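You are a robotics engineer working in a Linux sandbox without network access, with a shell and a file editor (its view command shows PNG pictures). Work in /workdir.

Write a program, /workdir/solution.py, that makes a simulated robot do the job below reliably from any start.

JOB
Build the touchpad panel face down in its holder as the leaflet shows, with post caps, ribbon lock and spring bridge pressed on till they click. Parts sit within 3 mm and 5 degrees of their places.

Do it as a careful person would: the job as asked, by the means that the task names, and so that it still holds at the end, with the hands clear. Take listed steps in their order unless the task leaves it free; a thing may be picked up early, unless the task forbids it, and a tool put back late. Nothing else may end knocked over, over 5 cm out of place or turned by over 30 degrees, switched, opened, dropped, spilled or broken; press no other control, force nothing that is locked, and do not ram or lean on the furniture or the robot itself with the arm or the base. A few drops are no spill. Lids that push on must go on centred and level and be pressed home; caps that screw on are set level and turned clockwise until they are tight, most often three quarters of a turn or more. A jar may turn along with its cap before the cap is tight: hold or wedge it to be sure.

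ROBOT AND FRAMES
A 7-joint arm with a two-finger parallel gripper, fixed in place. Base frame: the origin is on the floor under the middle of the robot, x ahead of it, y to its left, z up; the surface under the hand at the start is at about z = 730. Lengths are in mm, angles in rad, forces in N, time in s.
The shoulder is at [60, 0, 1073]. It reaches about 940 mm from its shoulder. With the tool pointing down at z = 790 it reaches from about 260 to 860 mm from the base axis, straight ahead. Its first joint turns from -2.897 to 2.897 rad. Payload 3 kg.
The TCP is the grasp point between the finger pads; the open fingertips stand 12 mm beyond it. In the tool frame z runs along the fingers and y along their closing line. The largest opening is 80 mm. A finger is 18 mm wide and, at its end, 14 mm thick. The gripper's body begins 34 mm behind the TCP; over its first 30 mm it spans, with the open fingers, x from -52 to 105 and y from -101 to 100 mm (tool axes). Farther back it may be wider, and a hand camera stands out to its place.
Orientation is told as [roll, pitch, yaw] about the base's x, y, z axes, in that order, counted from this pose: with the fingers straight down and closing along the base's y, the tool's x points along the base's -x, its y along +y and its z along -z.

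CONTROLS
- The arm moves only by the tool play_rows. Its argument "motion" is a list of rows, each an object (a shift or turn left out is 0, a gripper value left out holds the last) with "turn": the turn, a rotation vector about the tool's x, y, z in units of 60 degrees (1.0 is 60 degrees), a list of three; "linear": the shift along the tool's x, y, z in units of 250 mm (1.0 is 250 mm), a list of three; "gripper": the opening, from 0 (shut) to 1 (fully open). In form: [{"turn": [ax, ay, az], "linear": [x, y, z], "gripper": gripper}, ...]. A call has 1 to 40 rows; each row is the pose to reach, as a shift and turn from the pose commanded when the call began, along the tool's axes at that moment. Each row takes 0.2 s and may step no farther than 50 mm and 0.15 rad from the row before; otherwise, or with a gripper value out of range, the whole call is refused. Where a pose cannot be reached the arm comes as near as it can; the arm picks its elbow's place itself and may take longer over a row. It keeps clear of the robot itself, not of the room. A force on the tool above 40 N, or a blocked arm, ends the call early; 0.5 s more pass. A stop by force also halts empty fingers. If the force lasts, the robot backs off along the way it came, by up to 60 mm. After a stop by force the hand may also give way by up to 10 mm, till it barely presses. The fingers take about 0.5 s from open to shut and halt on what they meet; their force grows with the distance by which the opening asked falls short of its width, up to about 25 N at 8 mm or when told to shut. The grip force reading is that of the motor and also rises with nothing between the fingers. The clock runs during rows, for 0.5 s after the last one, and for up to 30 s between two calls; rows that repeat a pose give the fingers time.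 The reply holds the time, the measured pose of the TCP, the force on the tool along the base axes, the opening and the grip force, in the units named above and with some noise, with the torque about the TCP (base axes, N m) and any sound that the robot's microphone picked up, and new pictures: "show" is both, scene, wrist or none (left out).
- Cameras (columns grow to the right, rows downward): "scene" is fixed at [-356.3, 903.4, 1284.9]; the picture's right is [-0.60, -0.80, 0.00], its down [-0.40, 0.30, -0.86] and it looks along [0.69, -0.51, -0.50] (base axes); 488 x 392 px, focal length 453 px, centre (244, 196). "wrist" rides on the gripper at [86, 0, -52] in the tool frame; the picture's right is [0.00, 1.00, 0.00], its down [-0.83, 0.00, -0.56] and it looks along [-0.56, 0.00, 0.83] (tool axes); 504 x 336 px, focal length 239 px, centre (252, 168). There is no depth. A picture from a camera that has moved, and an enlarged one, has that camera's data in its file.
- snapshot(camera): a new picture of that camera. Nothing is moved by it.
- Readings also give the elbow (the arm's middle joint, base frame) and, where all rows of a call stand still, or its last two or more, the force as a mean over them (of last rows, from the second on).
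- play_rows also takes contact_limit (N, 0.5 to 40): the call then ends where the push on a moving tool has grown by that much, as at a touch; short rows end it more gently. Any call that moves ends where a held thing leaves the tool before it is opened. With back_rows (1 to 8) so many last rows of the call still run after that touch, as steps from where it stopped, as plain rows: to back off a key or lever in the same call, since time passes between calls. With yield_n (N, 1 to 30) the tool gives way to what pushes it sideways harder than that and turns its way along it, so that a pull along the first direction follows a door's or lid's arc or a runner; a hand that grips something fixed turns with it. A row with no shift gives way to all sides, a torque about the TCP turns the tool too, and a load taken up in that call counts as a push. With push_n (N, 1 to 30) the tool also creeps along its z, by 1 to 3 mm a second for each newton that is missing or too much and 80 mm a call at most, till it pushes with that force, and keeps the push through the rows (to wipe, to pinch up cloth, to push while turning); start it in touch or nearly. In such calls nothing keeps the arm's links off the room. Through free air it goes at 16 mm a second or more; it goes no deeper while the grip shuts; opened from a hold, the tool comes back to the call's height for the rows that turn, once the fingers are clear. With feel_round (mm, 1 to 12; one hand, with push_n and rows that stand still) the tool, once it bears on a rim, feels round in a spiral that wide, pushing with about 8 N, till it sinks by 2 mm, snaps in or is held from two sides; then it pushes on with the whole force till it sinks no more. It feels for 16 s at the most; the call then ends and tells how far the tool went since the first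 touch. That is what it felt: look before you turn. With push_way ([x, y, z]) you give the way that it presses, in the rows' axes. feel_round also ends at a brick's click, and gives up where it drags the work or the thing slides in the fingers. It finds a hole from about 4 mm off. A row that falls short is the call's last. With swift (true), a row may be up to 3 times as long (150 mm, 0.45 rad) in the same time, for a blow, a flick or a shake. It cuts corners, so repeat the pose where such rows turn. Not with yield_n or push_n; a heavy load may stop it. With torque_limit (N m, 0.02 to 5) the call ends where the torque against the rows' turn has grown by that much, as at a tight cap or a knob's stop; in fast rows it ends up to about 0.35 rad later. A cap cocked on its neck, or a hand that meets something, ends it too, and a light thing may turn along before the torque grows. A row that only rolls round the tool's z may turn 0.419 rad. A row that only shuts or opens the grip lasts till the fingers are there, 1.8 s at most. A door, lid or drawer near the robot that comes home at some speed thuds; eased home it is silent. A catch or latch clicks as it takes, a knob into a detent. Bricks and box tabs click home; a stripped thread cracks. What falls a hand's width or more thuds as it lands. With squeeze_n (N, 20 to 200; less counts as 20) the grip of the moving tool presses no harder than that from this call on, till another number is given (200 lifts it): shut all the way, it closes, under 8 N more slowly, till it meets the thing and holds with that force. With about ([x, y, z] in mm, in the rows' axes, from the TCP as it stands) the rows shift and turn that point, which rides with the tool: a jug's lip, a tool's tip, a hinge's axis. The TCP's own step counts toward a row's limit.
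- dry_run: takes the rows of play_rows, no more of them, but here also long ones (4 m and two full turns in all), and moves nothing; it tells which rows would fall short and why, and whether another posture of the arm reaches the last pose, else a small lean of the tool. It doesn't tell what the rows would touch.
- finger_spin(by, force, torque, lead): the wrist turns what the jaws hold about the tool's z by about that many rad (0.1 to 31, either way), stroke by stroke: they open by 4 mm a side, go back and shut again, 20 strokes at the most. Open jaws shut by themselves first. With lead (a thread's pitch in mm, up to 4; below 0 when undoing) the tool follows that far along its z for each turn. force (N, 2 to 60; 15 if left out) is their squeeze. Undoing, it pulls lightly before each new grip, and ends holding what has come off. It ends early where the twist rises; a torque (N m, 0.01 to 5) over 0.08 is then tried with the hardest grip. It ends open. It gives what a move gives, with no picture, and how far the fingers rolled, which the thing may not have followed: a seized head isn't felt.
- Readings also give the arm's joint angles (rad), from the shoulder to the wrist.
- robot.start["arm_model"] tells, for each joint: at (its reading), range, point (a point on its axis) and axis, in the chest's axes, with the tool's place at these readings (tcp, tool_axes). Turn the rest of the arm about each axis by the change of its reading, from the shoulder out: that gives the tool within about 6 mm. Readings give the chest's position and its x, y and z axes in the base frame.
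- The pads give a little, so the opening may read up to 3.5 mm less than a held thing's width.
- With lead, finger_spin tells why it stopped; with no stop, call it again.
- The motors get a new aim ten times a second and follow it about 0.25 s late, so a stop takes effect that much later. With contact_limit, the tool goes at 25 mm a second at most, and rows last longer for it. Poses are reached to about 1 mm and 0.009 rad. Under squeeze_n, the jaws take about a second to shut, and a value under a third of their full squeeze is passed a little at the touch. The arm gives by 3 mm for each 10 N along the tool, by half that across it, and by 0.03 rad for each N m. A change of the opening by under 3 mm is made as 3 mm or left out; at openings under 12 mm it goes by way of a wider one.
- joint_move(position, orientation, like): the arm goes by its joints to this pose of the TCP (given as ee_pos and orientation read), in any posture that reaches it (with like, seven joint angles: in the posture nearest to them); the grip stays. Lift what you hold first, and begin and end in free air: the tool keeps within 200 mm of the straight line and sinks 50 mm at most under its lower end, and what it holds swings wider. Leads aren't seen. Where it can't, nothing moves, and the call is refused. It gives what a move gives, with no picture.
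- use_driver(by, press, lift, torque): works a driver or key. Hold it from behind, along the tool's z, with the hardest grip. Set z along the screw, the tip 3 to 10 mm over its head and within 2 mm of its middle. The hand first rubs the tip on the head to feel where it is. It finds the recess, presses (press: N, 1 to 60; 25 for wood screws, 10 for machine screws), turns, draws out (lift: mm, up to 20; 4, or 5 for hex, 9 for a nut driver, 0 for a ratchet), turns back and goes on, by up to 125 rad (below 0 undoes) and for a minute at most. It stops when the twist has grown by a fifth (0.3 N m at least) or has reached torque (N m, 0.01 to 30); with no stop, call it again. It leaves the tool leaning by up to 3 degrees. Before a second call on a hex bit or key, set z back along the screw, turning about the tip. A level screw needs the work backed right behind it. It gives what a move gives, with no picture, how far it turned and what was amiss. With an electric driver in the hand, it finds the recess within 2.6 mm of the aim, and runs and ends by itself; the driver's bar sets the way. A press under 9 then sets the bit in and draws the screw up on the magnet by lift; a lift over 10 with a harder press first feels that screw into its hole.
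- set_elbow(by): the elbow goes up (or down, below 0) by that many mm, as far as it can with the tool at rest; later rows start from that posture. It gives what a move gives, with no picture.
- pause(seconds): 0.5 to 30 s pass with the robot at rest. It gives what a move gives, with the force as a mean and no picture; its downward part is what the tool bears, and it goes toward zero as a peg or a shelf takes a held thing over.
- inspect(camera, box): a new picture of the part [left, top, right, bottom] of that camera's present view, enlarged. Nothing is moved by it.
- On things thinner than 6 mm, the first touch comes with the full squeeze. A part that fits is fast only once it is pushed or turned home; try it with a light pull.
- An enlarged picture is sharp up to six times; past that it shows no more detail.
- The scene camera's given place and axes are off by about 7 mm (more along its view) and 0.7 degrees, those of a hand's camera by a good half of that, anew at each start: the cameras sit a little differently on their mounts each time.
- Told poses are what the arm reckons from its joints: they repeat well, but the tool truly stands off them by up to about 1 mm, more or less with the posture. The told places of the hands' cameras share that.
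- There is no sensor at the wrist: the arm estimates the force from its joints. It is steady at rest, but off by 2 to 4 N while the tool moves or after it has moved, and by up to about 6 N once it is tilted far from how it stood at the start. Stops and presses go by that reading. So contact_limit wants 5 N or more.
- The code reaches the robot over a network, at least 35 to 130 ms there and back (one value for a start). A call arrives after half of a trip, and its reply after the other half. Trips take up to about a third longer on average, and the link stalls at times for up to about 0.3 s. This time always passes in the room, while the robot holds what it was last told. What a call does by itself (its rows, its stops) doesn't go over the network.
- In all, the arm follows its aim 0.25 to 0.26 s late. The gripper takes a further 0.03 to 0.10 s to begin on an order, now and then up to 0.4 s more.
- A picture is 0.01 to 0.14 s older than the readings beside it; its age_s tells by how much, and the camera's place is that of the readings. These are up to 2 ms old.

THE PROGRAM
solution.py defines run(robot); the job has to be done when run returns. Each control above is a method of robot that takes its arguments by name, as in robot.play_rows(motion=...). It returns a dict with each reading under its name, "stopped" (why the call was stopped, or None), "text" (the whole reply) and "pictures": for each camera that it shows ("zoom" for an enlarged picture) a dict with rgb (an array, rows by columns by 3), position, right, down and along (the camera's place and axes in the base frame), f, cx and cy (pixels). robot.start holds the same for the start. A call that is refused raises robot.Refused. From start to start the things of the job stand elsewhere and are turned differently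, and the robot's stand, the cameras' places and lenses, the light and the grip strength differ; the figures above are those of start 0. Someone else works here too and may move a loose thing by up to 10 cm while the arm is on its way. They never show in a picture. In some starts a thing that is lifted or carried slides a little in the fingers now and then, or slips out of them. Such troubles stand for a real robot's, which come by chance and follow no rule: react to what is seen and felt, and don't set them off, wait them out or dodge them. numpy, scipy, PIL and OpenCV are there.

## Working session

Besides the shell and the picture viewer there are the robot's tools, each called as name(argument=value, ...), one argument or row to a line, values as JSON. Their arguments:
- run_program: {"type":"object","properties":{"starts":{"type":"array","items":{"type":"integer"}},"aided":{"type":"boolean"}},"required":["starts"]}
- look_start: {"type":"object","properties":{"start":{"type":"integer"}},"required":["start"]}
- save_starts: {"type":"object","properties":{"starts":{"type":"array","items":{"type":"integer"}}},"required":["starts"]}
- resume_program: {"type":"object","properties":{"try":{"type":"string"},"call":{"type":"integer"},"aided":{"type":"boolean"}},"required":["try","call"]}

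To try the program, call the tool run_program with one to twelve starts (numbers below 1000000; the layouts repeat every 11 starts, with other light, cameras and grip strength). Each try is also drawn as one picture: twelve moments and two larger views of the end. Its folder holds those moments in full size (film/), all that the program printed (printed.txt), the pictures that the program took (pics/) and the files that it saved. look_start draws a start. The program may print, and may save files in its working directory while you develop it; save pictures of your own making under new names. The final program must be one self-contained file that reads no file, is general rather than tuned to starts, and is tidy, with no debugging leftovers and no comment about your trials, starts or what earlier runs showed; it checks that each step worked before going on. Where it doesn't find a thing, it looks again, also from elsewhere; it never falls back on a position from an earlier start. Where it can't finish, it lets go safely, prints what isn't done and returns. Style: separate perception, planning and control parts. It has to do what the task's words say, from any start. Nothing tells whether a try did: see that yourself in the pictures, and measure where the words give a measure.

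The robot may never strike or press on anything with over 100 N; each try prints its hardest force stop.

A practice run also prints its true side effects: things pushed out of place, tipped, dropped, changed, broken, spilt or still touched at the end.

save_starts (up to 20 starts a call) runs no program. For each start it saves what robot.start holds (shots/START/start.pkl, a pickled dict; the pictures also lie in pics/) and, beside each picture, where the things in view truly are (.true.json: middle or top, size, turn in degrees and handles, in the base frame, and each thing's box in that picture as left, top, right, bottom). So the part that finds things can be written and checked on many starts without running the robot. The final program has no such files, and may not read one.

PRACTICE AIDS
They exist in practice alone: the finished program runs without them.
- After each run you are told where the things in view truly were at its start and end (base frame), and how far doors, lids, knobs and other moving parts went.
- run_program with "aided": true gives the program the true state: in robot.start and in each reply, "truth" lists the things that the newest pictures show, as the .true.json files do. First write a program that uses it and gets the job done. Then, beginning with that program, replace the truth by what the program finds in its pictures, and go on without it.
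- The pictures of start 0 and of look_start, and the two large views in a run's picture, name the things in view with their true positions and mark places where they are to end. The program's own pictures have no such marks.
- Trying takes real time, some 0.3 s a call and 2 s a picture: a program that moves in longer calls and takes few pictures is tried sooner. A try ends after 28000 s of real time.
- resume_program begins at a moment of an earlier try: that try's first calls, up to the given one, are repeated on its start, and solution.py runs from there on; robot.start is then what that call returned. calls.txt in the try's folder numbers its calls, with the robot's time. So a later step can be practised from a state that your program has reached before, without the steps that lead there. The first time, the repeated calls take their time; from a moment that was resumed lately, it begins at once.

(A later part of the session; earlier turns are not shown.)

```bash
cd /workdir; cat src/h_task.py
```

```text
# ---------------------------------------------------------------------------
# The job: getting about, and looking for things
# ---------------------------------------------------------------------------

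ROUGH_TABLE_Z = 730.0


@dataclass(eq=False)
class Hold:
    """A part in the fingers: its pose in the tool's frame, their opening on it, and the pose last seen."""
    kind: Kind
    pose: np.ndarray
    opening: float
    seen: np.ndarray = None


class Scout:
    """Moves the hand about the table and keeps track of what is on it."""
    SURVEY = [(260, -20, 0), (260, -200, 0), (0, -200, 0), (-260, -200, 0), (-260, -20, 0)]
    FURTHER_SURVEY = [(0, -50, 0), (380, -100, -0.6), (380, 60, 0.3), (130, 20, -1.2), (-130, 20, 1.2),
                      (-380, 60, -0.3), (-380, -100, 0.6), (-130, -130, 0), (130, -130, 0)]
    SURE_MERIT, FAIR_MERIT = 0.53, 0.42

    def __init__(self, robot):
        self.arm = Arm(robot)
        self.kinematics = Kinematics(robot.start)
        self.world = self.planner = None
        self.steps = list(STEPS)  # those still to be done
        self.hold = None
        self.stray = None  # a part that is unaccounted for, where it was last

    @property
    def needed(self):
        return [kind for kind, _ in self.steps]

    def check_hold(self):
        hold, arm = self.hold, self.arm
        if hold is not None and (arm.opening < hold.opening - 3.5 or "left the tool" in (arm.reply["stopped"] or "")):
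            self.hold, self.stray = None, Item(hold.kind, arm.pose @ hold.pose)
            dbg('DROPPED', hold.kind.name, self.arm.reply['stopped'], apply(inverse(self.world.frame), self.arm.pose[:3, 3]))  #DBG
            raise Failure(f"the {hold.kind.name} slipped out of the fingers")

    def travel(self, target):
        """Goes to the target by a clear route, with whatever the hand holds."""
        arm = self.arm
        load = NO_LOAD if self.hold is None else apply(self.hold.pose, self.hold.kind.shape.skin)
        for via, joints in self.planner.route(arm.joints, target, arm.opening, self.world.obstacles(), load):
            arm.swing(via, joints)
            dbg('swing', arm.reply['time_s'], arm.reply['stopped'], np.round(arm.joints - joints, 2).tolist() if np.abs(arm.joints - joints).max() > .1 else '')  #DBG
            self.check_hold()
            if arm.reply["stopped"]:
                raise Failure("the arm was stopped on its way")

    def visit(self, targets):
        """Comes to rest at each of the targets in turn, leaving out those that it cannot get to."""
        for target in targets:
            try:
                self.travel(target)
            except NoWay:
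                continue
            self.arm.settle()
            yield target

    def lookout(self, position, turn=0.0):
        """A pose high over the table from which the camera looks outward."""
        bearing, radius = self.kinematics.bearing(position), max(self.kinematics.distance(position), 370)
        place = self.kinematics.shoulder[:2] + radius * np.array([np.cos(bearing), np.sin(bearing)])
        return tool_pose((*place, ROUGH_TABLE_Z + (260 if radius < 520 else 225)), bearing + turn)

    def swing_to_lookout(self, position):
        """Goes to a lookout while nothing is known yet of what stands on the table."""
        target = self.lookout(position)
        joints = self.kinematics.solve(target)
        if joints is not None:
            self.arm.swing(target, joints)
            self.arm.settle()

    def find_frame(self):
        """Leaves the hand over the frame. Gives the frame's pose and a picture of it."""
        arm, shoulder = self.arm, self.kinematics.shoulder
        glances = [arm.look_from_scene, arm.look]
        for bearing in (None, None, 0.0, 0.6, 1.2, -0.5):
            if bearing is not None:
                self.swing_to_lookout(shoulder + [np.cos(bearing), np.sin(bearing), 0])
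            frame = spot_frame(glances.pop(0)() if glances else arm.look(), ROUGH_TABLE_Z, (400, 150), 650)
            if frame is None:
                continue
            self.swing_to_lookout(frame[:3, 3] - 190 * unit((frame[:3, 3] - shoulder) * [1, 1, 0]))
            picture = arm.look()
            frame = spot_frame(picture, ROUGH_TABLE_Z, frame[:2, 3], 200)
            if frame is not None:
                frame = fit(picture, FRAME, frame, (4, 4, 0.5, 0.002, 0.002, 0.04), [picture.hand]).pose
                if fit(picture, FRAME, frame, LOOSE, [picture.hand]).support > 0.5:
                    return level_pose(*frame[:3, 3], yaw_of(frame)), picture
        raise Failure("the frame was not found")

    def get_bearings(self):
        """Finds the frame and the leaflet, and measures how the camera sits on the hand."""
        arm = self.arm
        frame, overview = self.find_frame()
        world = self.world = World(frame, table_tone(overview, frame))
        world.chart(overview)
        world.locate_leaflet([overview])
        self.planner = Planner(self.kinematics, world, arm.mount)
        tag('cal')  #DBG
        sides = ((35, 0, np.pi), (0, 10, np.pi / 2), (-35, 0, 0), (0, -10, -np.pi / 2))
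        for height in (100, 130, 85):
            stands = [world.bench @ tool_pose((x, y, height), yaw) for x, y, yaw in sides]
            views = [arm.look() for _ in self.visit(stands)]
            arm.grip(25)
            finger_views = views[-1:] + [arm.look(arm.pose[:3, 3])]
            arm.grip(80)
            arm.mount, world.frame, agreed = calibrate(views, finger_views, arm.mount, world.frame)
            self.planner = Planner(self.kinematics, world, arm.mount)
            dbg('mount', twist_of(arm.mount), 'frame', twist_of(world.frame), agreed)  #DBG
            if agreed:
                return
        raise Failure("the pictures of the frame do not agree with each other")

    def survey(self):
        """Looks over the table till all the parts that are still needed have been found."""
        world, pictures = self.world, []
        tag('survey')  #DBG
        for views in (self.SURVEY, self.FURTHER_SURVEY):
            for _ in self.visit(self.lookout(apply(world.bench, (x, y, 0)), turn) for x, y, turn in views):
                pictures.append(self.arm.look())
                world.chart(pictures[-1])
            world.locate_leaflet(pictures)
            dbg('leaflet', twist_of(inverse(world.bench) @ world.leaflet), world.seen_low, world.seen_high)  #DBG
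            world.take_stock(pictures, self.needed, self.kinematics.may_reach)
            if not world.lacking(self.needed):
                return

    def give_up_on(self, item, reason):
        """Takes a loose item off the list. It is to be searched for, unless there are enough without it."""
        self.world.loose.remove(item)
        if FROM_AFAR.get(item.kind, item.kind) in self.world.lacking(self.needed):
            self.stray = item
        raise Failure(f"the {item.kind.name} {reason}")

    def examine(self, item):
        """Looks at a loose item from where the hand is and brings it up to date. Tells whether it was as expected."""
        arm, world, size = self.arm, self.world, item.kind.size.max()
        tag(item.kind.name + ' table')  #DBG
        stand, seen = arm.pose, None
        if size < 80:
            seen = world.find_again(arm.look(apply(item.pose, 8 * UP), 56 if size < 50 else 84), item, 16)
        seen = seen or world.find_again(arm.look(), item, 130)
        if seen is None:
            for _ in self.visit([self.lookout(self.planner.raised(item.pose, 0, 100)[:3, 3])]):
                seen = world.find_again(arm.look(), item, 150)
        if seen is None:
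            self.give_up_on(item, "is not where it was")
        if item.kind.turns == 2 and abs(yaw_of(inverse(item.pose) @ seen.pose)) > np.pi / 2:
            seen.pose = seen.pose @ level_pose(0, 0, 0, np.pi)
        expected = seen.kind is item.kind and not differ(item.pose, seen.pose, 8, 1, 0.15)
        dbg('examined', seen.kind.name, twist_of(inverse(item.pose) @ seen.pose), expected, err(seen))  #DBG
        item.kind, item.pose = seen.kind, seen.pose
        if expected and differ(stand, arm.pose, 5, 5, 0.05):
            self.travel(stand)
        return expected

    def close_views(self, item):
        """Pictures of the item from two sides."""
        point, size = item.middle[:3, 3], item.kind.size.max()
        tag('close')  #DBG
        return [self.arm.look(point, max(56, 1.1 * size + 25))
                for _ in islice(self.visit(self.planner.viewpoints(point, 60 + 0.5 * size)), 2)]

    def comb(self, kind, place):
        """What may be a part of this kind, in enlarged pictures round a place. Best first."""
        arm, world, found = self.arm, self.world, []
        tag('comb')  #DBG
        for x, y in sorted(product((0, -105, 105), (0, -125, 125)), key=norm):
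            point = place + arm.pose[:3, :2] @ (x, y)
            picture = arm.look(point, 58 + 0.45 * kind.size.max())
            found += [world.weigh([picture], guess) for guess in world.guess_fallen(picture, kind, point, 75, 2)]
            if any(item.merit > 0.55 for item in found):
                break
        kept = []
        for item in sorted(found, key=lambda item: -item.merit):
            if (item.merit > 0.25 and self.kinematics.may_reach(item.pose[:3, 3])
                    and not any(item.overlaps(other) for other in kept)):
                kept.append(item)
        dbg('combed', [(apply(inverse(world.frame), i.middle[:3, 3]).round().tolist(), round(float(tilt_of(i.pose)), 2), round(float(i.merit), 2)) for i in kept])  #DBG
        return kept

    def search(self, kind, near):
        """Looks for a part that may lie anyhow: near where it was last, then all over the table.
        A doubtful match counts only where there is no better one."""
        world, doubtful = self.world, []
        sweep = [(apply(world.bench, (x, y, 0)), 1) for y in (-110, 110) for x in (0, -320, 320)]
        for place, looks in [(near, 3)] + sweep:
            place = np.r_[place[:2], world.level_under(place[None])]
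            for _ in islice(self.visit(self.planner.viewpoints(place + 15 * UP, 200)), looks):
                for rough in self.comb(kind, place)[:3]:
                    if any(rough.overlaps(item) and item.merit > rough.merit - 0.1 for item in doubtful):
                        continue
                    pictures = self.close_views(rough)
                    item = world.identify(pictures, kind, rough) if pictures else rough
                    dbg('identified', apply(inverse(world.frame), item.middle[:3, 3]).round(), round(float(tilt_of(item.pose)), 2), round(float(item.merit), 2), item.dbg, err(item))  #DBG
                    if pictures and item.merit > self.SURE_MERIT:
                        return item
                    doubtful.append(item)
        fair = [item for item in doubtful if item.merit > self.FAIR_MERIT]
        return max(fair, key=lambda item: item.merit, default=None)


# ---------------------------------------------------------------------------
# The job: handling loose parts
# ---------------------------------------------------------------------------

class Handler(Scout):
    """Picks parts up from the table, and brings back those that fell."""

    def __init__(self, robot):
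        super().__init__(robot)
        self.missed = None  # the item that the fingers last failed to get

    def approach(self, item, grasp):
        heights = (100, 65) if item.kind.size.max() > 150 else (65, 100)
        if next(self.visit(item.pose @ grasp.tool @ pose((0, 0, -height)) for height in heights), None) is None:
            raise NoWay(f"there is no clear way to the {item.kind.name}")

    def take(self, item, grasp):
        """Comes down on the item and shuts the fingers on it."""
        arm, target = self.arm, item.pose @ grasp.tool
        arm.move(target @ pose((0, 0, item.kind.grip.tips - 37)), opening=grasp.opening)
        arm.move(target, step=5, contact_limit=10)
        miss = twist_of(inverse(target) @ arm.pose)
        gripped = norm(miss[:3]) < 4 and arm.shut() and -4.5 < arm.opening - grasp.width < 1.2
        dbg('take', arm.reply['time_s'], miss, arm.opening, arm.reply['grasp_force'], arm.reply['stopped'])  #DBG
        if not gripped:
            self.missed = item
            arm.grip(grasp.opening)
            arm.move(target @ APPROACH, step=15, contact_limit=20)
            raise Failure(f"the {item.kind.name} could not be gripped")
        self.world.loose = [other for other in self.world.loose if other is not item]
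        miss *= [1, 0, 1, 0, 1, 0]
        self.hold, self.stray = Hold(item.kind, inverse(pose(miss[:3], miss[3:])) @ grasp.held, arm.opening), None

    def drag(self, touch, way):
        """Sets the shut fingertips on a part and slides it along."""
        arm, self.missed = self.arm, None
        arm.grip(0)
        self.travel(touch @ APPROACH)
        arm.move(shifted(touch, 15 * UP), step=15, rest=0)
        arm.move(shifted(touch, -3 * UP), step=2.5, contact_limit=7)
        dbg('drag', twist_of(inverse(touch) @ arm.pose), way.round())  #DBG
        arm.push(6, min(int(norm(way)), 40), way, contact_limit=20)
        dbg('dragged', twist_of(inverse(shifted(touch, way)) @ arm.pose), arm.force, arm.reply['stopped'])  #DBG
        arm.draw_back(65)
        arm.grip(80)

    def let_go(self):
        """Opens the fingers a little and draws the hand back along them."""
        self.hold, self.stray = None, Item(self.hold.kind, self.arm.pose @ self.hold.pose)
        self.arm.grip(self.arm.opening + RELEASE + 1)
        self.arm.draw_back(55)

    def lift_off(self):
        arm = self.arm
        for way in (3 * UP, -45 * arm.pose[:3, 2], 12 * UP):
            arm.shift(way, step=12, rest=0, contact_limit=25)
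            self.check_hold()
            if arm.reply["stopped"]:
                self.let_go()
                self.missed = self.stray
                raise Failure(f"the {self.stray.kind.name} is stuck")

    def set_down(self, place):
        """Puts the lifted part on the table."""
        arm, target = self.arm, place @ inverse(self.hold.pose)
        self.travel(shifted(target, 40 * UP))
        arm.move(shifted(target, -3 * UP), step=4, contact_limit=7)
        dbg('set down', twist_of(inverse(target) @ arm.pose), apply(inverse(self.world.frame), place[:3, 3]).round(), round(float(tilt_of(place)), 2))  #DBG
        self.check_hold()
        if arm.pose[2, 3] - target[2, 3] > 8:
            self.world.taken.append(Item(self.hold.kind, place))
            raise Failure(f"something is in the way of the {self.hold.kind.name}")
        self.let_go()

    def free_place(self, item, grasp, seat):
        place = self.planner.resting_place(item, grasp, seat)
        if place is None:
            raise Failure(f"there is no room to set down the {item.kind.name}")
        return place

    def free_hand(self, seat):
        """Puts back on the table what the fingers hold, and leaves them open, clear of everything."""
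        arm, hold = self.arm, self.hold
        if hold is not None:
            self.lift_off()
            grasp = Grasp(inverse(hold.pose), hold.pose, hold.opening, hold.opening + RELEASE + 1)
            self.set_down(self.free_place(Item(hold.kind, arm.pose @ hold.pose), grasp, seat))
        if arm.pose[2, 3] < self.world.table_z + 90:
            arm.shift((self.world.table_z + 90 - arm.pose[2, 3]) * UP, step=15)
        arm.grip(80)

    def recover(self, seat):
        """Finds the stray part and brings it to stand upright on the table."""
        world, planner, kind = self.world, self.planner, self.stray.kind.upright or self.stray.kind
        for _ in range(6):
            item = self.stray = self.search(kind, self.stray.pose[:3, 3])
            if item is None:
                return
            on_table = world.is_on_table(item)
            tipping = planner.tipping(item) if on_table and item.kind.upright else None
            grasp, place = tipping or (planner.any_grasp(item), None)
            hemmed_in = grasp is None or (self.missed is not None and gap(self.missed.middle, item.middle) < 3)
            dbg('recover', getattr(grasp, 'dbg', grasp and 'tip'), hemmed_in)  #DBG
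            if hemmed_in and (plan := planner.dragging(item)):
                self.drag(*plan)
            elif grasp is None:
                raise Failure(f"the {kind.name} cannot be reached")
            elif on_table and item.kind is kind:
                self.stray = None
                world.loose.append(Item(kind, level_pose(*item.pose[:2, 3], world.table_z, yaw_of(item.pose))))
                return
            else:
                place = self.free_place(item, grasp, seat) if place is None else place
                self.approach(item, grasp)
                self.take(item, grasp)
                self.lift_off()
                self.set_down(place)
                self.arm.grip(80)
        raise Failure(f"the fallen {kind.name} could not be stood up")

    def candidates(self, kind):
        """The loose parts that may be of this kind, nearest first."""
        loose = sorted(self.world.loose, key=lambda item: gap(item.pose, self.arm.pose))
        found = [item for item in loose if item.kind is kind]
        return found or [item for item in loose if item.kind is FROM_AFAR.get(kind)]

    def fetch(self, kind, seat):
        """Picks up a part of this kind, first moving it to a better place if need be. Gives its pose on the seat."""
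        planner = self.planner
        for _ in range(8):
            if not self.candidates(kind):
                self.survey()
            items = self.candidates(kind)
            if not items:
                self.stray = Item(kind, self.world.frame)
                raise Failure(f"no {kind.name} was found")
            planned = ((item, plan) for item in items if (plan := planner.to_seat(item, seat)))
            item, plan = next(planned, (items[0], None))
            grasp = plan[0] if plan else planner.any_grasp(item)
            if grasp is None:
                self.give_up_on(item, "cannot be reached")
            dbg('fetch', item.kind.name, getattr(grasp, 'dbg', ''), apply(inverse(self.world.bench), item.pose[:3, 3]).round())  #DBG
            self.approach(item, grasp)
            if not self.examine(item) or item.kind is not kind:
                continue
            if plan:
                self.take(item, grasp)
                return plan[1]
            place = self.free_place(item, grasp, seat)
            self.take(item, grasp)
            self.lift_off()
            self.set_down(place)
            self.world.loose.append(Item(kind, place))
            self.stray = None
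        raise Failure(f"no {kind.name} could be picked up")


# ---------------------------------------------------------------------------
# The job: fitting the parts
# ---------------------------------------------------------------------------

class Assembler(Handler):
    """Fits the parts one by one."""
    ATTEMPTS = 8
    PRESS = 27

    def __init__(self, robot):
        super().__init__(robot)
        self.clicks_before = 0

    @property
    def clicked(self):
        return self.arm.clicks > self.clicks_before

    def watch_hold(self, lifted=True):
        """Looks how the part lies in the fingers, and follows it if it has slid. A small part is known
        better from where it stood on the table, so only its changes count. Gives the picture."""
        arm, hold = self.arm, self.hold
        size = hold.kind.size.max()
        picture = arm.look(apply(arm.pose, 12 * UP), 70) if size < 50 else arm.look()
        guess = arm.pose @ hold.pose
        seen = fit(picture, hold.kind.shape, guess, (0.7, 0.4, 2, 0.01, 0.03, 0.01), [picture.hand], arm.pose)
        if lifted and seen.support < 0.75:
            slid = (2, 0.4, 5, 0.01, 0.1, 0.01) if size > 50 else (0.7, 0.4, 5, 0.01, 0.03, 0.01)
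            wide = fit(picture, hold.kind.shape, guess, slid, [picture.hand], arm.pose)
            seen = wide if wide.support > seen.support + 0.12 else seen
        dbg('held', twist_of(inverse(arm.pose) @ seen.pose @ inverse(hold.pose)), round(seen.support, 2), seen.count, err(Item(hold.kind, arm.pose @ hold.pose), arm.pose))  #DBG
        if seen.support > 0.5:
            in_hand = inverse(arm.pose) @ seen.pose
            plain = differ(in_hand, hold.pose, 2, 3.5, 0.08)
            if size > 105 or (lifted and plain):
                hold.pose = in_hand
            elif hold.seen is not None and hold.kind is not SPRING:
                hold.pose = in_hand @ inverse(hold.seen) @ hold.pose
            hold.seen = in_hand if lifted or not plain else None
        return picture

    def height_over(self, goal):
        return (self.arm.pose @ self.hold.pose)[2, 3] - goal[2, 3]

    def carry(self, goal):
        """Lifts the part clear of all else and brings it over its seat."""
        arm, world = self.arm, self.world
        tag(self.hold.kind.name + ' gripped')  #DBG
        self.watch_hold(lifted=False)
        level = 12 + max([world.frame[2, 3] + 34] + [item.pose[2, 3] + item.kind.height for item in world.built])
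        origin = Item(self.hold.kind, arm.pose @ self.hold.pose)
        arm.shift((level - world.table_z) * UP, step=15)
        self.check_hold()
        try:
            self.travel(shifted(goal, (level - goal[2, 3]) * UP) @ inverse(self.hold.pose))
        except NoWay:
            world.taken.append(origin)
            raise

    def line_up(self, goal):
        """Sets the held part just over its guides by sight. Gives the seat as it is seen from there."""
        arm, world, kind = self.arm, self.world, self.hold.kind
        arm.move(shifted(goal, (kind.entry + 7) * UP) @ inverse(self.hold.pose), step=12)
        self.check_hold()
        tag(kind.name + ' hand')  #DBG
        picture = self.watch_hold()
        blockers = [picture.hand, (kind.shape, arm.pose @ self.hold.pose)] + [item.solid for item in world.built]
        seen = fit(picture, FRAME, world.frame, (0.6, 0.6, 0.15, 0.001, 0.001, 0.002), blockers)
        dbg('local frame', twist_of(inverse(world.frame) @ seen.pose), round(seen.support, 2), seen.count)  #DBG
        if seen.support > 0.6 and seen.count > 20:
            goal = seen.pose @ inverse(world.frame) @ goal
        if not kind.turns:
            goal = level_pose(*goal[:3, 3], yaw_of(arm.pose @ self.hold.pose))
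        hover = shifted(goal, (kind.entry + 3) * UP) @ inverse(self.hold.pose)
        arm.move(hover)
        self.check_hold()
        arm.trim(hover, self.hold.pose[:3, 3])
        self.check_hold()
        say(self, 'hover', goal)  #DBG
        return goal

    def insert(self, goal):
        """Lowers the held part onto its seat, feeling for the way in if it catches, and presses it
        if it is one that clicks. Tells whether it went in."""
        arm, kind = self.arm, self.hold.kind
        engaged = min(kind.entry - 1.6, 5)
        arm.shift(-(self.height_over(goal) + 3) * UP, step=2.5, contact_limit=7)
        self.check_hold()
        say(self, 'lower', goal)  #DBG
        if self.height_over(goal) > engaged:
            arm.push(10, 4, feel_round=3)
            self.check_hold()
            say(self, 'feel', goal)  #DBG
            sunk = self.height_over(goal) <= engaged + 0.6
            arm.ease(10)
            self.check_hold()
            if not sunk and not (kind.clicks and self.clicked):
                return False
        if kind.clicks and not self.clicked:
            arm.push(self.PRESS, 8)
            self.check_hold()
            say(self, 'push', goal)  #DBG
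            arm.ease(self.PRESS)
            self.check_hold()
        return True

    def mount(self, goal):
        """Puts the held part in its place and lets go of it. Gives that place as it was seen."""
        self.carry(goal)
        for _ in range(3):
            aim = self.line_up(goal)
            if self.insert(aim):
                self.let_go()
                return aim
        raise Failure(f"the {self.hold.kind.name} does not go into its place")

    def press_home(self, kind, goal):
        """Presses a part that has not clicked with the shut fingertips."""
        arm = self.arm
        on_top = tool_pose(apply(goal, (kind.height + 12) * UP), yaw_of(arm.pose))
        arm.grip(0)
        self.travel(shifted(on_top, (kind.entry + 12) * UP))
        arm.move(on_top, step=2.5, contact_limit=7)
        arm.push(30, 10)
        if not self.clicked:
            arm.shift(-2 * UP, step=1, rest=4)
        height = arm.pose[2, 3] - on_top[2, 3]
        dbg('pressed', height, self.clicked)  #DBG
        arm.ease(30)
        arm.draw_back(45, opening=60)
        if not self.clicked and height > 1.5:
            raise Failure(f"the {kind.name} does not click")

    def sits(self, kind, goal, raised=0.0):
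        """Whether the part is seen in its place, or raised over it by no more than this."""
        item = Item(kind, goal)
        tag(kind.name + ' placed')  #DBG
        picture = self.arm.look(apply(goal, 8 * UP), 84) if kind.size.max() < 50 else self.arm.look()
        return self.world.shows([picture], item, raised) or self.world.shows(self.close_views(item), item, raised)

    def install(self, kind, seat):
        """Fits one part, going on from whatever state the attempt before has left."""
        goal = seat
        left_there = self.stray is not None and gap(self.stray.pose, seat) < 15 + kind.size.min() / 2
        if not (left_there and self.sits(kind, seat, kind.entry if kind.clicks else 0)):
            if self.stray is not None:
                self.recover(seat)
            goal = self.fetch(kind, seat)
            self.clicks_before = self.arm.clicks
            goal = self.mount(goal)
        if kind.clicks and not self.clicked:
            self.press_home(kind, goal)
        self.arm.grip(60)
        if not self.sits(kind, goal):
            raise Failure(f"the {kind.name} does not sit in its place")
        self.world.built.append(Item(kind, goal))
        self.stray = None

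    def do_step(self, kind, seat):
        """Tries to fit a part till it sits, or the attempts are used up."""
        for attempt in range(self.ATTEMPTS):
            try:
                if attempt:
                    self.free_hand(seat)
                if attempt >= 2 and self.stray is None:
                    self.survey()
                self.install(kind, seat)
                return
            except Failure as failure:
                dbg('FAIL', failure)  #DBG
                print(f"Trouble: {failure}.")
        raise Failure(f"the {kind.name} could not be fitted")

    def assemble(self):
        self.get_bearings()
        self.survey()
        while self.steps:
            kind, place = self.steps[0]
            dbg('STEP', kind.name, place, self.arm.reply['time_s'])  #DBG
            self.do_step(kind, self.world.frame @ pose(place))
            self.steps.pop(0)

    def stand_clear(self):
        """Leaves the hand empty and well over the table."""
        if self.world is None:
            return
        try:
            self.free_hand(self.world.frame)
        except Failure:
            if self.hold is not None:
                self.arm.shift(-150 * UP, step=5, contact_limit=7)
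                self.let_go()
        self.arm.shift(50 * UP, opening=80)


def run(robot):
    assembler = Assembler(robot)
    try:
        assembler.assemble()
        print("The touchpad panel is built.")
    except (Failure, np.linalg.LinAlgError) as failure:
        print(f"Stopped: {failure}. Not fitted: {', '.join(kind.name for kind in assembler.needed)}.")
    try:
        assembler.stand_clear()
    except Failure as failure:
        print(f"The hand may not be clear: {failure}.")
    finish(assembler)  #DBG
```

```bash
cd /workdir; cat src/f_planning.py src/g_control.py; cat dev/u.py
```

```text
# ---------------------------------------------------------------------------
# Planning: the arm's postures
# ---------------------------------------------------------------------------

class Kinematics:
    """Postures with the elbow straight over the line from the shoulder to the hand."""
    MOVING = [0, 1, 3, 4, 5, 6]
    LEAST_ELBOW_BEND = 0.6

    def __init__(self, start):
        model = start["arm_model"]
        chest = pose(start["chest position"])
        chest[:3, :3] = np.transpose(start["chest axes"])
        tool = pose(model["tcp"])
        tool[:3, :3] = Rotation.from_matrix(np.transpose(model["tool_axes"])).as_matrix()
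        self.tool = chest @ tool
        self.home = np.array(model["at"])
        self.limits = np.array(model["range"]) + [0.04, -0.04]
        self.limits[3, 0] = self.LEAST_ELBOW_BEND
        self.points = apply(chest, model["point"])
        self.axes = unit(np.array(model["axis"]) @ chest[:3, :3].T)
        self.shoulder = self.points[0]
        self.wrist = apply(inverse(self.tool), self.points[5])
        self.span = norm(np.diff(self.points[[1, 3, 5]], axis=0), 1).sum()

    def forward(self, joints):
        """The tool's pose, and a point and the axis of each joint."""
        turns = Rotation.from_rotvec(self.axes * (joints - self.home)[:, None]).as_matrix()
        motion, points, axes = np.eye(4), [], []
        for point, axis, turn in zip(self.points, self.axes, turns):
            points.append(apply(motion, point))
            axes.append(motion[:3, :3] @ axis)
            step = np.eye(4)
            step[:3, :3], step[:3, 3] = turn, point - turn @ point
            motion = motion @ step
        return motion @ self.tool, np.array(points), np.array(axes)

    def bearing(self, position):
        return np.arctan2(position[1] - self.shoulder[1], position[0] - self.shoulder[0])

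    def distance(self, position):
        return norm(np.asarray(position)[:2] - self.shoulder[:2])

    def may_reach(self, position):
        return self.distance(position) < 900

    def spans(self, target):
        """Whether the stretched arm is long enough. The wrist lies on a circle round the tool's axis."""
        shoulder = apply(inverse(target), self.shoulder)
        return np.hypot(norm(shoulder[:2]) - norm(self.wrist[:2]), shoulder[2] - self.wrist[2]) < self.span

    def solve(self, target):
        """The joint angles for this pose of the tool, or None."""
        if not self.spans(target):
            return None
        bearing = self.bearing(target[:3, 3])
        joints = np.array([bearing, 0.4, 0, 1.6, 0, np.pi - 2, wrap(bearing - yaw_of(target), -3.93)])
        for _ in range(25):
            tool, points, axes = self.forward(joints)
            error = np.r_[(target[:3, 3] - tool[:3, 3]) / 300, turn_of(target @ inverse(tool))]
            if norm(error) < 1e-3:
                inside = np.all((joints > self.limits[:, 0]) & (joints < self.limits[:, 1]))
                return joints if inside else None
            rates = np.c_[np.cross(axes, tool[:3, 3] - points) / 300, axes][self.MOVING].T
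            step = np.linalg.solve(rates.T @ rates + 1e-4 * np.eye(6), rates.T @ error)
            joints[self.MOVING] += step * min(1, 0.6 / norm(step))
            joints[3] = max(joints[3], self.LEAST_ELBOW_BEND - 0.05)
        return None


# ---------------------------------------------------------------------------
# Planning: grasps and routes
# ---------------------------------------------------------------------------

class NoWay(Failure):
    """The hand cannot get there."""


APPROACH = pose((0, 0, -65))
RELEASE = 7.0
NO_LOAD = np.zeros((0, 3))
CLUTTER_HEIGHT = 26.0
CROWDING = 8.0  # the cost of leaving the hand just a millimetre of room


@dataclass
class Grasp:
    """The tool's pose in a part's frame, the part's pose in the tool's frame once the
    fingers have shut, the width between them then, and the opening to come with."""
    tool: np.ndarray
    held: np.ndarray
    width: float
    opening: float


def squared(kind, turn):
    """The turn that shutting the fingers brings a grasp to, with the width and length of what they hold there."""
    if not kind.turns:
        return turn, kind.grip.width, kind.grip.length
    quarters = round(turn / (np.pi / 2))
    return (quarters * np.pi / 2, *np.roll([kind.grip.width, kind.grip.length], quarters))


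def grasp_on(kind, turn=0.0, lean=0.0, offset=0.0, roll=0.0, short=0.0, rise=0.0, spare=14.0):
    """The kind's grip, turned about the vertical and leaning about the closing line. It may come offset along
    that line and rolled out of it (shutting takes out both), short of the middle by a share, higher up,
    and with less of the opening to spare."""
    def tool(turn, roll):
        pads = inverse(kind.lie) @ level_pose(kind.grip.x, 0, tips + 6, kind.grip.turn + np.pi / 2 + turn)
        leaning = tool_pose((-np.sign(lean) * short * min(length, 30), 0, 0), 0, lean)
        return pads @ leaning @ pose(turn=(roll, 0, 0)) @ pose((0, 0, -6))

    square, width, length = squared(kind, turn)
    cos, sin = np.cos(turn - square), abs(np.sin(turn - square))
    needed = min(width * cos + length * sin, (width + 18 * sin) / cos) + 2 * abs(offset)
    opening = needed + np.clip(80 - needed, 5, spare)
    dip = abs(roll) * (opening / 2 + 14) + roll * offset + 9 * abs(np.sin(lean)) - 6 * (1 - np.cos(lean))
    tips = max(kind.grip.tips + rise, kind.grip.floor + dip)
    return Grasp(tool(turn, roll) @ pose((0, offset, 0)), inverse(tool(square, 0)), width, opening)


def skew_penalty(kind, turn):
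    """How far a turn of the grip is from the plain one; infinite where the part would spin out of it."""
    square, width, length = squared(kind, turn)
    skew = abs(turn - square)
    if skew > 0.5 * np.arctan2(length, width):
        return np.inf
    return 2 * skew * (1 + kind.size.max() / 60) + (width != kind.grip.width)


def grasp_choices(kind, turns):
    """The arguments for grasp_on with their penalties, from the plain grasp to ever more crooked ones."""
    leans, rolls = np.arange(-8, 9) * 0.1, np.arange(-3, 4) * 0.06
    offsets = np.array([0, 3, -3, 6, -6, 12, -12, 18, -18, 24, -24])
    options = [turns, leans, offsets, rolls, (0, 0.25), (0, 3), (12, 5)]
    penalties = sum(np.ix_([skew_penalty(kind, turn) for turn in turns], 2 * np.abs(leans), np.abs(offsets) / 20,
                           8 * np.abs(rolls), (0, 1), (0, 1), (0, 1)))
    for index in zip(*np.unravel_index(np.argsort(penalties, axis=None, kind="stable"), penalties.shape)):
        yield penalties[index], [option[k] for option, k in zip(options, index)]


class Planner:
    """Chooses grasps and routes that the arm reaches and that keep it clear of all that is known."""

    def __init__(self, kinematics, world, mount):
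        self.kinematics, self.world, self.mount = kinematics, world, mount
        self.hand = hand_body(mount).skin

    @property
    def tall(self):
        return self.world.backdrop() + [self.world.walls()]

    def clearance(self, joints, opening, obstacles, load=NO_LOAD, flying=False, most=15.0):
        """The gap round the hand, the forearm and the load (points in the tool's frame). In flight
        all of them are to stay over whatever may stand on the table; else the fingers may touch it."""
        tool, pivots, _ = self.kinematics.forward(joints)
        points = apply(tool, np.vstack([self.hand, fingers(round(opening)).skin, load]))
        forearm = np.linspace(pivots[3], pivots[5], 6)
        lowest = points[:, 2].min() - CLUTTER_HEIGHT if flying else points[:len(self.hand), 2].min() - 3
        return min([lowest - self.world.table_z] + [distance(points, *thing, most) for thing in obstacles]
                   + [distance(forearm, *thing, most + 70) - 70 for thing in self.tall])

    def stance(self, tool, opening, obstacles, load=NO_LOAD):
        """The cost of coming to this pose along the fingers, infinite where that cannot be done."""
        there = self.kinematics.solve(tool)
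        room = 0 if there is None else self.clearance(there, opening, obstacles, load)
        before = self.kinematics.solve(tool @ APPROACH) if room > 0.5 else None
        if before is None:
            return np.inf
        room = min(room, self.clearance(there + 0.3 * (before - there), opening, obstacles),
                   self.clearance(before, 80, obstacles, flying=True))
        return 0.3 * abs(there[6]) + 0.5 * abs(there[4]) + CROWDING / room if room > 0.5 else np.inf

    def all_round(self, item, count):
        """Turns of the item's grip, starting from one that is square to the item, or to the table."""
        first = 0 if item.kind.turns else yaw_of(self.world.bench) - yaw_of(item.base)
        return first + np.arange(count) * 2 * np.pi / count

    def to_seat(self, item, seat):
        """The best upright grasp of the item, with its pose on the seat; or None."""
        kind, obstacles = item.kind, self.world.obstacles(but=item)
        grasps = [grasp_on(kind, turn) for turn in self.all_round(item, 2 if kind.turns else 24)]
        options = sorted(((self.stance(item.pose @ grasp.tool, grasp.opening, obstacles), grasp) for grasp in grasps),
                         key=lambda option: option[0])
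        plans = [(np.inf, None, None)]
        for cost, grasp in options[:2 if kind.turns else 1]:
            ends = {0: np.arange(4) * np.pi / 2 - yaw_of(grasp.tool), 1: [0], 2: [0, np.pi]}[kind.turns]
            for goal in (seat @ level_pose(0, 0, 0, end) for end in ends if cost < np.inf):
                release = self.stance(goal @ grasp.tool, grasp.width + RELEASE, obstacles)
                plans.append((cost + 2 * release, grasp, goal))
        cost, grasp, goal = min(plans, key=lambda plan: plan[0])
        return (grasp, goal) if cost < np.inf else None

    def any_grasp(self, item):
        """The least crooked grasp of an item that cannot be taken upright, or None."""
        kind, obstacles = item.kind, self.world.obstacles(but=item)
        least, best = 12.0, None
        for penalty, choice in islice(grasp_choices(kind, self.all_round(item, 48)), 100000):
            if penalty + 1 > least:
                break
            grasp = grasp_on(kind, *choice)
            tool = item.pose @ grasp.tool
            if grasp.opening > 80 or not self.kinematics.spans(tool):
                continue
            swept, room = apply(tool, sweep(round(grasp.opening))), CROWDING / (least - penalty)
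            points = apply(tool, np.vstack([fingers(round(grasp.opening)).skin[::3], self.hand[::11]]))
            met = next((k for k, thing in enumerate(obstacles)
                        if distance(points, *thing, 9) < room or distance(swept, *thing, 1) < 0.5), None)
            if met is not None:
                obstacles.insert(0, obstacles.pop(met))  # it is likely to be in the next one's way, too
                continue
            cost = penalty + self.stance(tool, grasp.opening, obstacles)
            if cost < least:
                least, best = cost, grasp
                best.dbg = np.round(choice, 2).tolist(), round(float(cost), 1)  #DBG
        return best

    def dragging(self, item):
        """For an item that is hemmed in: where to set the shut fingertips on its top, and the shift
        that takes it to where it can be gripped. None where there is no such way."""
        obstacles, skin = self.world.obstacles(but=item), apply(item.pose, item.kind.shape.skin)
        top, upper = skin[skin[:, 2] > skin[:, 2].max() - 1].mean(0), skin[skin[:, 2] > skin[:, 2].min() + 3]
        grasps = [grasp_on(item.kind, turn) for turn in self.all_round(item, 4)]
        touches = [tool_pose(top + 12 * UP, yaw_of(self.world.frame) + turn) for turn in np.arange(8) * np.pi / 4]
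        for length, heading in product((20, 35, 50), yaw_of(self.world.frame) + np.arange(16) * np.pi / 8):
            way = length * np.array([np.cos(heading), np.sin(heading), 0])
            path = np.vstack([upper + share * way for share in (0.25, 0.5, 0.75, 1)])
            moved = shifted(item.pose, way)
            if (min(distance(path, *thing, 1) for thing in obstacles) > 0
                    and any(self.stance(moved @ grasp.tool, grasp.opening, obstacles) < 4 for grasp in grasps)):
                for touch in touches:
                    if all(self.stance(shifted(touch, share * way), 0, obstacles) < 9 for share in (0, 0.5, 1)):
                        return touch, way
        return None

    def tipping(self, item, least=1.02):
        """For a fallen item on the table: a grasp that leans one way, and the pose to let go of it in, with the
        hand leaning the other way. From there it drops over toward upright. None where there is no room."""
        kind, obstacles = item.kind, self.world.obstacles(but=item)
        plans = [(least, None, None)]
        for turn in self.all_round(item, 2 if kind.turns else 8):
            grasps = [grasp_on(kind, turn, lean) for lean in np.arange(-15, 16) * 0.05]
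            grasps = [grasp for grasp in grasps if self.stance(item.pose @ grasp.tool, grasp.opening, obstacles) < 8]
            for first, last in product(grasps[:1] + grasps[-1:], repeat=2):
                tipped = item.pose @ last.tool @ first.held
                tipped = shifted(tipped, (self.world.table_z - apply(tipped, kind.shape.skin)[:, 2].min()) * UP)
                plans.append((tilt_of(item.pose) - tilt_of(tipped), first, tipped))
        _, grasp, tipped = max(plans, key=lambda plan: plan[0])
        return None if grasp is None else (grasp, tipped)

    def free_places(self, item, grasp):
        """The item as it could be set down on the table from this grasp, nearest first."""
        kind, bench, obstacles = item.kind, self.world.bench, self.world.obstacles(but=item)
        in_the_way = obstacles + [other.solid for other in self.world.taken]
        grid = apply(bench, [(x, y, 0) for x in range(-400, 401, 20) for y in range(-160, 161, 20)])
        for position in sorted(grid, key=lambda position: norm(position - item.pose[:3, 3])):
            if self.kinematics.distance(position) > 770:
                continue
            swing = self.kinematics.bearing(position) - self.kinematics.bearing(item.pose[:3, 3])
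            for turn in (0, -0.6, 0.6, -1.2, 1.2) if kind.turns else (0,):
                moved = Item(kind, level_pose(*position, yaw_of(item.base) + swing + turn) @ kind.lie, was=item)
                skin = apply(moved.pose, kind.shape.skin)
                if (apply(inverse(bench), skin)[:, 1].min() > self.world.seen_low[1] + 20
                        and all(distance(skin, *thing) > (45 if kind.upright else 12) for thing in in_the_way)
                        and self.stance(moved.pose @ inverse(grasp.held), grasp.opening, obstacles) < 4.5):
                    yield moved

    def resting_place(self, item, grasp, seat):
        """A free place from where the item can go to the seat or, if it has fallen over, be stood up; or None."""
        refused, apart = [], 45 if item.kind.span < 60 else 5
        untried = (moved for moved in self.free_places(item, grasp)
                   if all(differ(other.base, moved.base, apart, 1, 0.3) for other in refused))
        for moved in islice(untried, 80):
            if self.tipping(moved, 1.07) if item.kind.upright else self.to_seat(moved, seat):
                return moved.pose
            refused.append(moved)
        return None

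    def viewpoints(self, point, height):
        """Poses, with the fingers about this high over the point, that give a free view of it from different sides."""
        obstacles = self.world.obstacles()
        for turn in (0.7, -0.7, 2.1, -2.1, 0, np.pi):
            over = tool_pose(point + height * UP, self.kinematics.bearing(point) + turn)
            aimed = over @ pose((0.67 * height - 51, 0, 0))  # the camera looks back across the fingers
            for tool in (self.raised(aimed, rise, pull) for rise, pull in ((0, 0), (30, 60), (60, 140))):
                camera, joints = tool @ self.mount, self.kinematics.solve(tool)
                way = unit(camera[:3, 3] - point)
                sight = np.linspace(point + 14 * way, camera[:3, 3], 50)
                if (joints is not None and way @ camera[:3, 2] < -0.9 and self.clearance(joints, 80, obstacles) > 10
                        and min(distance(sight, *thing) for thing in obstacles) > 0):
                    yield tool
                    break

    def route(self, joints, target, opening, obstacles, load=NO_LOAD):
        """Poses with their postures, to be gone through by the joints, that lead to the target."""
        def room(posture):
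            return self.clearance(posture, opening, obstacles, load, flying=True)

        def length(leg):
            return np.abs(stops[leg[1]][1] - stops[leg[0]][1]) @ [40, 35, 25, 25, 10, 12, 6]

        @lru_cache(maxsize=None)
        def is_clear(leg):
            between = np.linspace(stops[leg[0]][1], stops[leg[1]][1], int(length(leg)) + 3)
            return all(room(posture) >= margin for posture in between[1:])

        start, goal = self.kinematics.forward(joints)[0], self.kinematics.solve(target)
        if goal is None:
            raise NoWay("a pose is out of reach")
        margin = np.clip(min(room(joints), room(goal)) - 2, 0.5, 9)
        stops = [(start, joints), (target, goal)]
        if is_clear((0, 1)):
            return stops[1:]
        if room(goal) >= margin:
            vias = [via for share in (0, 0.5, 1) for via in self.round_about(blend(start, target, share))]
            stops += [(via, posture) for via in vias if (posture := self.kinematics.solve(via)) is not None]
        detours = [[(0, a), (a, 1)] if a == b else [(0, a), (b, 1), (a, b)]
                   for a, b in product(range(2, len(stops)), repeat=2)]
        for legs in sorted(detours, key=lambda legs: sum(10 + length(leg) for leg in legs)):
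            if all(map(is_clear, legs)):
                return [stops[end] for _, end in legs[:1] + legs[2:] + legs[1:2]]
        raise NoWay("there is no clear way")

    def round_about(self, tool):
        """Poses over and round this one, for a detour."""
        over = [self.raised(tool, rise, pull) for rise, pull in ((40, 0), (90, 0), (60, 100), (150, 60), (200, 160))]
        headings = yaw_of(self.world.bench) + np.arange(8) * np.pi / 4
        return over + [shifted(tool, (120 * np.cos(heading), 120 * np.sin(heading), 30)) for heading in headings]

    def raised(self, tool, rise, pull):
        """The pose lifted, and drawn toward the robot as far as that leaves room."""
        bearing = self.kinematics.bearing(tool[:3, 3])
        pull = min(pull, self.kinematics.distance(tool[:3, 3]) - 380)
        return shifted(tool, (-pull * np.cos(bearing), -pull * np.sin(bearing), rise))

# ---------------------------------------------------------------------------
# Control
# ---------------------------------------------------------------------------

class Arm:
    """The robot's controls in terms of poses. Rows are laid out from the measured
    pose, so each call also takes out what the one before fell short by."""

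    def __init__(self, robot):
        self.robot = robot
        self.clicks = 0
        self.note(robot.start)
        self.mount = inverse(self.pose) @ told_camera(robot.start["pictures"]["wrist"])

    def call(self, control, **arguments):
        try:
            return getattr(self.robot, control)(**arguments)
        except self.robot.Refused as refusal:
            raise Failure(f"{control} was refused: {refusal}") from refusal

    def note(self, reply):
        self.reply = reply
        self.clicks += re.search(r"heard:.*\b(snap|click)", reply["text"]) is not None
        turn = Rotation.from_euler("xyz", reply["orientation"]).as_rotvec()
        self.pose = pose(reply["ee_pos"], turn) @ FINGERS_DOWN
        self.joints = np.array(reply["joint angles"])
        self.opening = reply["opening"]
        self.force = np.array(reply["wrist_force"])
        return reply

    def play(self, poses, opening=None, **options):
        rows = []
        for target in poses:
            change = inverse(self.pose) @ target
            row = {"linear": (change[:3, 3] / 250).tolist(), "turn": (turn_of(change) / (np.pi / 3)).tolist()}
            if opening is not None:
                row["gripper"] = float(np.clip(opening / 80, 0, 1))
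            rows.append(row)
        return self.note(self.call("play_rows", motion=rows, **options))

    def move(self, target, step=30.0, rest=1, opening=None, **options):
        """Goes straight to the target, by at most step mm a row."""
        change = inverse(self.pose) @ target
        count = int(np.clip(max(norm(change[:3, 3]) / step, norm(turn_of(change)) / 0.12) + 1, 1, 40 - rest))
        poses = [blend(self.pose, target, k / count) for k in range(1, count + 1)]
        return self.play(poses + [target] * rest, opening, **options)

    def shift(self, by, **options):
        return self.move(shifted(self.pose, by), **options)

    def trim(self, target, point, tries=3):
        """The arm reaches its aim only to about a millimetre. This corrects the aim
        till the point (in the tool's frame) is as near its place as the arm can get."""
        for attempt in range(tries):
            miss = apply(inverse(self.pose) @ target, point) - point
            turn = turn_of(inverse(self.pose) @ target)
            miss[2] = 0
            miss[np.abs(miss) < 0.35 + 0.05 * attempt] = 0
            turn[np.abs(turn) < 0.005 + 0.001 * attempt] = 0
            if not miss.any() and not turn.any():
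                return
            self.play([self.pose @ pose(point + miss, turn) @ pose(-point)] * 2)

    def grip(self, opening):
        return self.play([self.pose] * 2, opening)

    def shut(self):
        """Shuts the fingers softly, then fully unless they have met something fixed. Tells whether they did."""
        before = self.force
        self.play([self.pose] * 2, 0, squeeze_n=20)
        dbg('soft', self.opening, (self.force - before).round(1), self.reply['stopped'] or '')  #DBG
        if norm(self.force - before) > 14:
            return False
        return not self.note(self.call("play_rows", motion=[{"gripper": 0.0}], squeeze_n=200))["stopped"]

    def swing(self, target, joints):
        """Goes to the target by the joints, in the posture given."""
        angles = Rotation.from_matrix((target @ FINGERS_DOWN)[:3, :3]).as_euler("xyz")
        return self.note(self.call("joint_move", position=target[:3, 3].tolist(), orientation=angles.tolist(),
                                   like=joints.tolist()))

    def push(self, force, rows, by=(0, 0, 0), **options):
        """Presses straight down with this force, and meanwhile shifts by this."""
        down = (-UP @ self.pose[:3, :3]).tolist()
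        poses = [shifted(self.pose, part) for part in np.linspace((0, 0, 0), by, rows)]
        return self.play(poses, push_n=force, push_way=down, **options)

    def ease(self, force):
        """Takes a push off again: the arm has given way to it."""
        self.shift(0.27 * force * UP, step=4, rest=0)

    def draw_back(self, by, **options):
        self.move(self.pose @ pose((0, 0, -by)), step=12, **options)

    def settle(self):
        self.play([self.pose])

    def look(self, point=None, half=56):
        """A picture from the wrist, enlarged round a point if one is given."""
        if point is None or half > 160:
            raw = self.call("snapshot", camera="wrist")["pictures"]["wrist"]
        else:
            whole = Picture(self.robot.start["pictures"]["wrist"], self.mount, self.pose, self.opening)
            size = np.array([1.5 * half, half])
            middle = np.clip(whole.project(point), size, whole.rgb.shape[1::-1] - size)
            box = np.r_[middle - size, middle + size].astype(int).tolist()
            raw = self.call("inspect", camera="wrist", box=box)["pictures"]["zoom"]
        return Picture(raw, self.mount, self.pose, self.opening)

    def look_from_scene(self):
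        raw = self.call("snapshot", camera="scene")["pictures"]["scene"]
        return Picture(raw, inverse(self.pose) @ told_camera(raw), self.pose, self.opening)
import sys,glob,pickle,time; sys.path.insert(0,'/workdir/dev')
src=''.join(open(f).read() for f in sorted(glob.glob('/workdir/src/*.py')))
open('/workdir/dev/sol.py','w').write(src)
import sol
sol.dbg=lambda *a:print(*a) if getattr(sol,"V",0) else None
from sol import *
np.set_printoptions(precision=3,suppress=True,linewidth=160)
from scipy.optimize import least_squares
def ld(f): return pickle.load(open(f,'rb'))
def tool_of(ee,o): return pose(ee)@pose(turn=Rotation.from_euler('xyz',o).as_rotvec())@FINGERS_DOWN
def six(T): return np.r_[T[:3,3],turn_of(T)]
def overlay(p,items,sc=1,blockers=()):
    im=cv2.resize(p.rgb[:,:,::-1].copy(),None,fx=sc,fy=sc,interpolation=cv2.INTER_CUBIC)
    for k,(shape,place) in enumerate(items):
        P,_=visible_edges(p,shape,place,blockers,2000)
        for u in p.project(apply(place,P)):
            cv2.circle(im,(int((u[0]*sc-.5)*16),int((u[1]*sc-.5)*16)),10,[(255,0,255),(0,255,0),(0,255,255),(255,255,0)][k%4],-1,cv2.LINE_AA,4)
    return im
def montage(L,out,nc=3,sc=1):
    h=max(l.shape[0] for l in L); w=max(l.shape[1] for l in L)
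    M=np.zeros((h*((len(L)+nc-1)//nc),w*nc,3),np.uint8)
    for i,l in enumerate(L): M[i//nc*h:i//nc*h+l.shape[0],i%nc*w:i%nc*w+l.shape[1]]=l
    if sc!=1: M=cv2.resize(M,None,fx=sc,fy=sc,interpolation=cv2.INTER_AREA)
    cv2.imwrite('/workdir/view/'+out,M)
def label(im,t,y=14):
    im=np.ascontiguousarray(im); cv2.putText(im,str(t),(3,y),0,0.45,(0,0,0),3); cv2.putText(im,str(t),(3,y),0,0.45,(0,255,255),1); return im
def dimfit(make,par,free,pics,poses,prior=(0.3,0.3,0.2,.002,.002,.003),blockers=None,rads=(6,4,3,2,2)):
    """make(par)->Shape (same row count!); each pic has own pose twist with prior; plus a common (x,y,yaw)."""
    par=dict(par); n=len(pics); prior=np.array(prior); x=np.r_[[par[k] for k in free],np.zeros(3+6*n)]; nf=len(free)
    def un(x):
        q=dict(par); q.update(zip(free,x[:nf])); C=level_pose(x[nf],x[nf+1],0,x[nf+2])
        return q,[poses[i]@C@pose(x[nf+3+6*i:nf+6+6*i],x[nf+6+6*i:nf+9+6*i]) for i in range(n)]
    for rad in rads:
        q,T=un(x); S=make(q); M=[]
        D=[]
        for k in free:
            q2=dict(q); q2[k]+=1e-3; S2=make(q2); D.append((S2.edges[:,:3]-S.edges[:,:3])/1e-3 if S2.edges.shape==S.edges.shape else 0*S.edges[:,:3])
        D=np.array(D); xs=x[:nf].copy()
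        for i,p in enumerate(pics):
            P,Tn=visible_edges(p,S,T[i],blockers[i] if blockers else (),3000)
            idx=np.array([np.argmin(((S.edges[:,:6]-np.r_[a,b])**2).sum(1)) for a,b in zip(P,Tn)])
            _,u,nn=edge_frames(p,T[i],P,Tn); o,f=edge_offsets(p,u,nn,rad); M.append((idx[f],(u+nn*o[:,None])[f],nn[f]))
        def res(x):
            q,T=un(x); E=S.edges[:,:3]+np.einsum('k,kni->ni',x[:nf]-xs,D)
            return np.concatenate([((p.project(apply(t,E[m[0]]))-m[1])*m[2]).sum(1) for p,t,m in zip(pics,T,M)]+[(x[nf+3:]/np.tile(prior,n))*0.5,0.1*(x[:nf]-[par[k] for k in free])])
        x=least_squares(res,x,loss='cauchy',f_scale=max(.5,rad/4),x_scale='jac',max_nfev=25).x
    q,T=un(x); print('res',np.median(abs(res(x))).round(2),{k:round(float(q[k]),2) for k in free})
    return q,T
def pic(run,i,mount=None):
    d=ld(glob.glob(f'/workdir/runs/{run}*/d/%03d.pkl'%i)[0]); p=Picture(d['pic'],d['mount'] if mount is None else mount,d['tool'],d['opening']); p.d=d; return p
def pics(run,tag='',mount=None):
    n=len(glob.glob(f'/workdir/runs/{run}*/d/*.pkl')); o=[]
    for i in range(n):
        d=ld(glob.glob(f'/workdir/runs/{run}*/d/%03d.pkl'%i)[0])
        if tag in d['tag']: p=pic(run,i,mount); p.i=i; o.append(p)
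    return o

def nominal(run):
    d=ld(glob.glob(f'/workdir/runs/{run}*/d/000.pkl')[0]); return d['mount']
def survey(s):
    S=ld(f'/workdir/runs/009_start{s}/survey.pkl'); P=[]
    for v in S['views']:
        p=Picture(v['pic'],inverse(v['tool'])@told_camera(v['pic']),v['tool'],80); P.append(p)
    return P,ld('/workdir/dev/truth.pkl')[s%11]
def tpose(t): return level_pose(*t['centre'][:2],t['foot_top_z'][0],np.radians(t['yaw']))
import re
def logvec(l): return np.array([float(x) for x in re.search(r'\[([-\d. ]+)\|([-\d. ]+)\]',l).group(0).strip('[]').replace('|',' ').split()])
def frame_of(run):
    l=[l for l in open(glob.glob(f'/workdir/runs/{run}*/log.txt')[0]) if l.startswith('mount')][0]; v=logvec(l.split('frame')[1]); return pose(v[:3],v[3:])
def calib_mount(run):
    return [p for p in pics(run,'survey')][0].d['mount']
def cal_views(run):
    m=calib_mount(run); P=pics(run,'cal',m); return P
```

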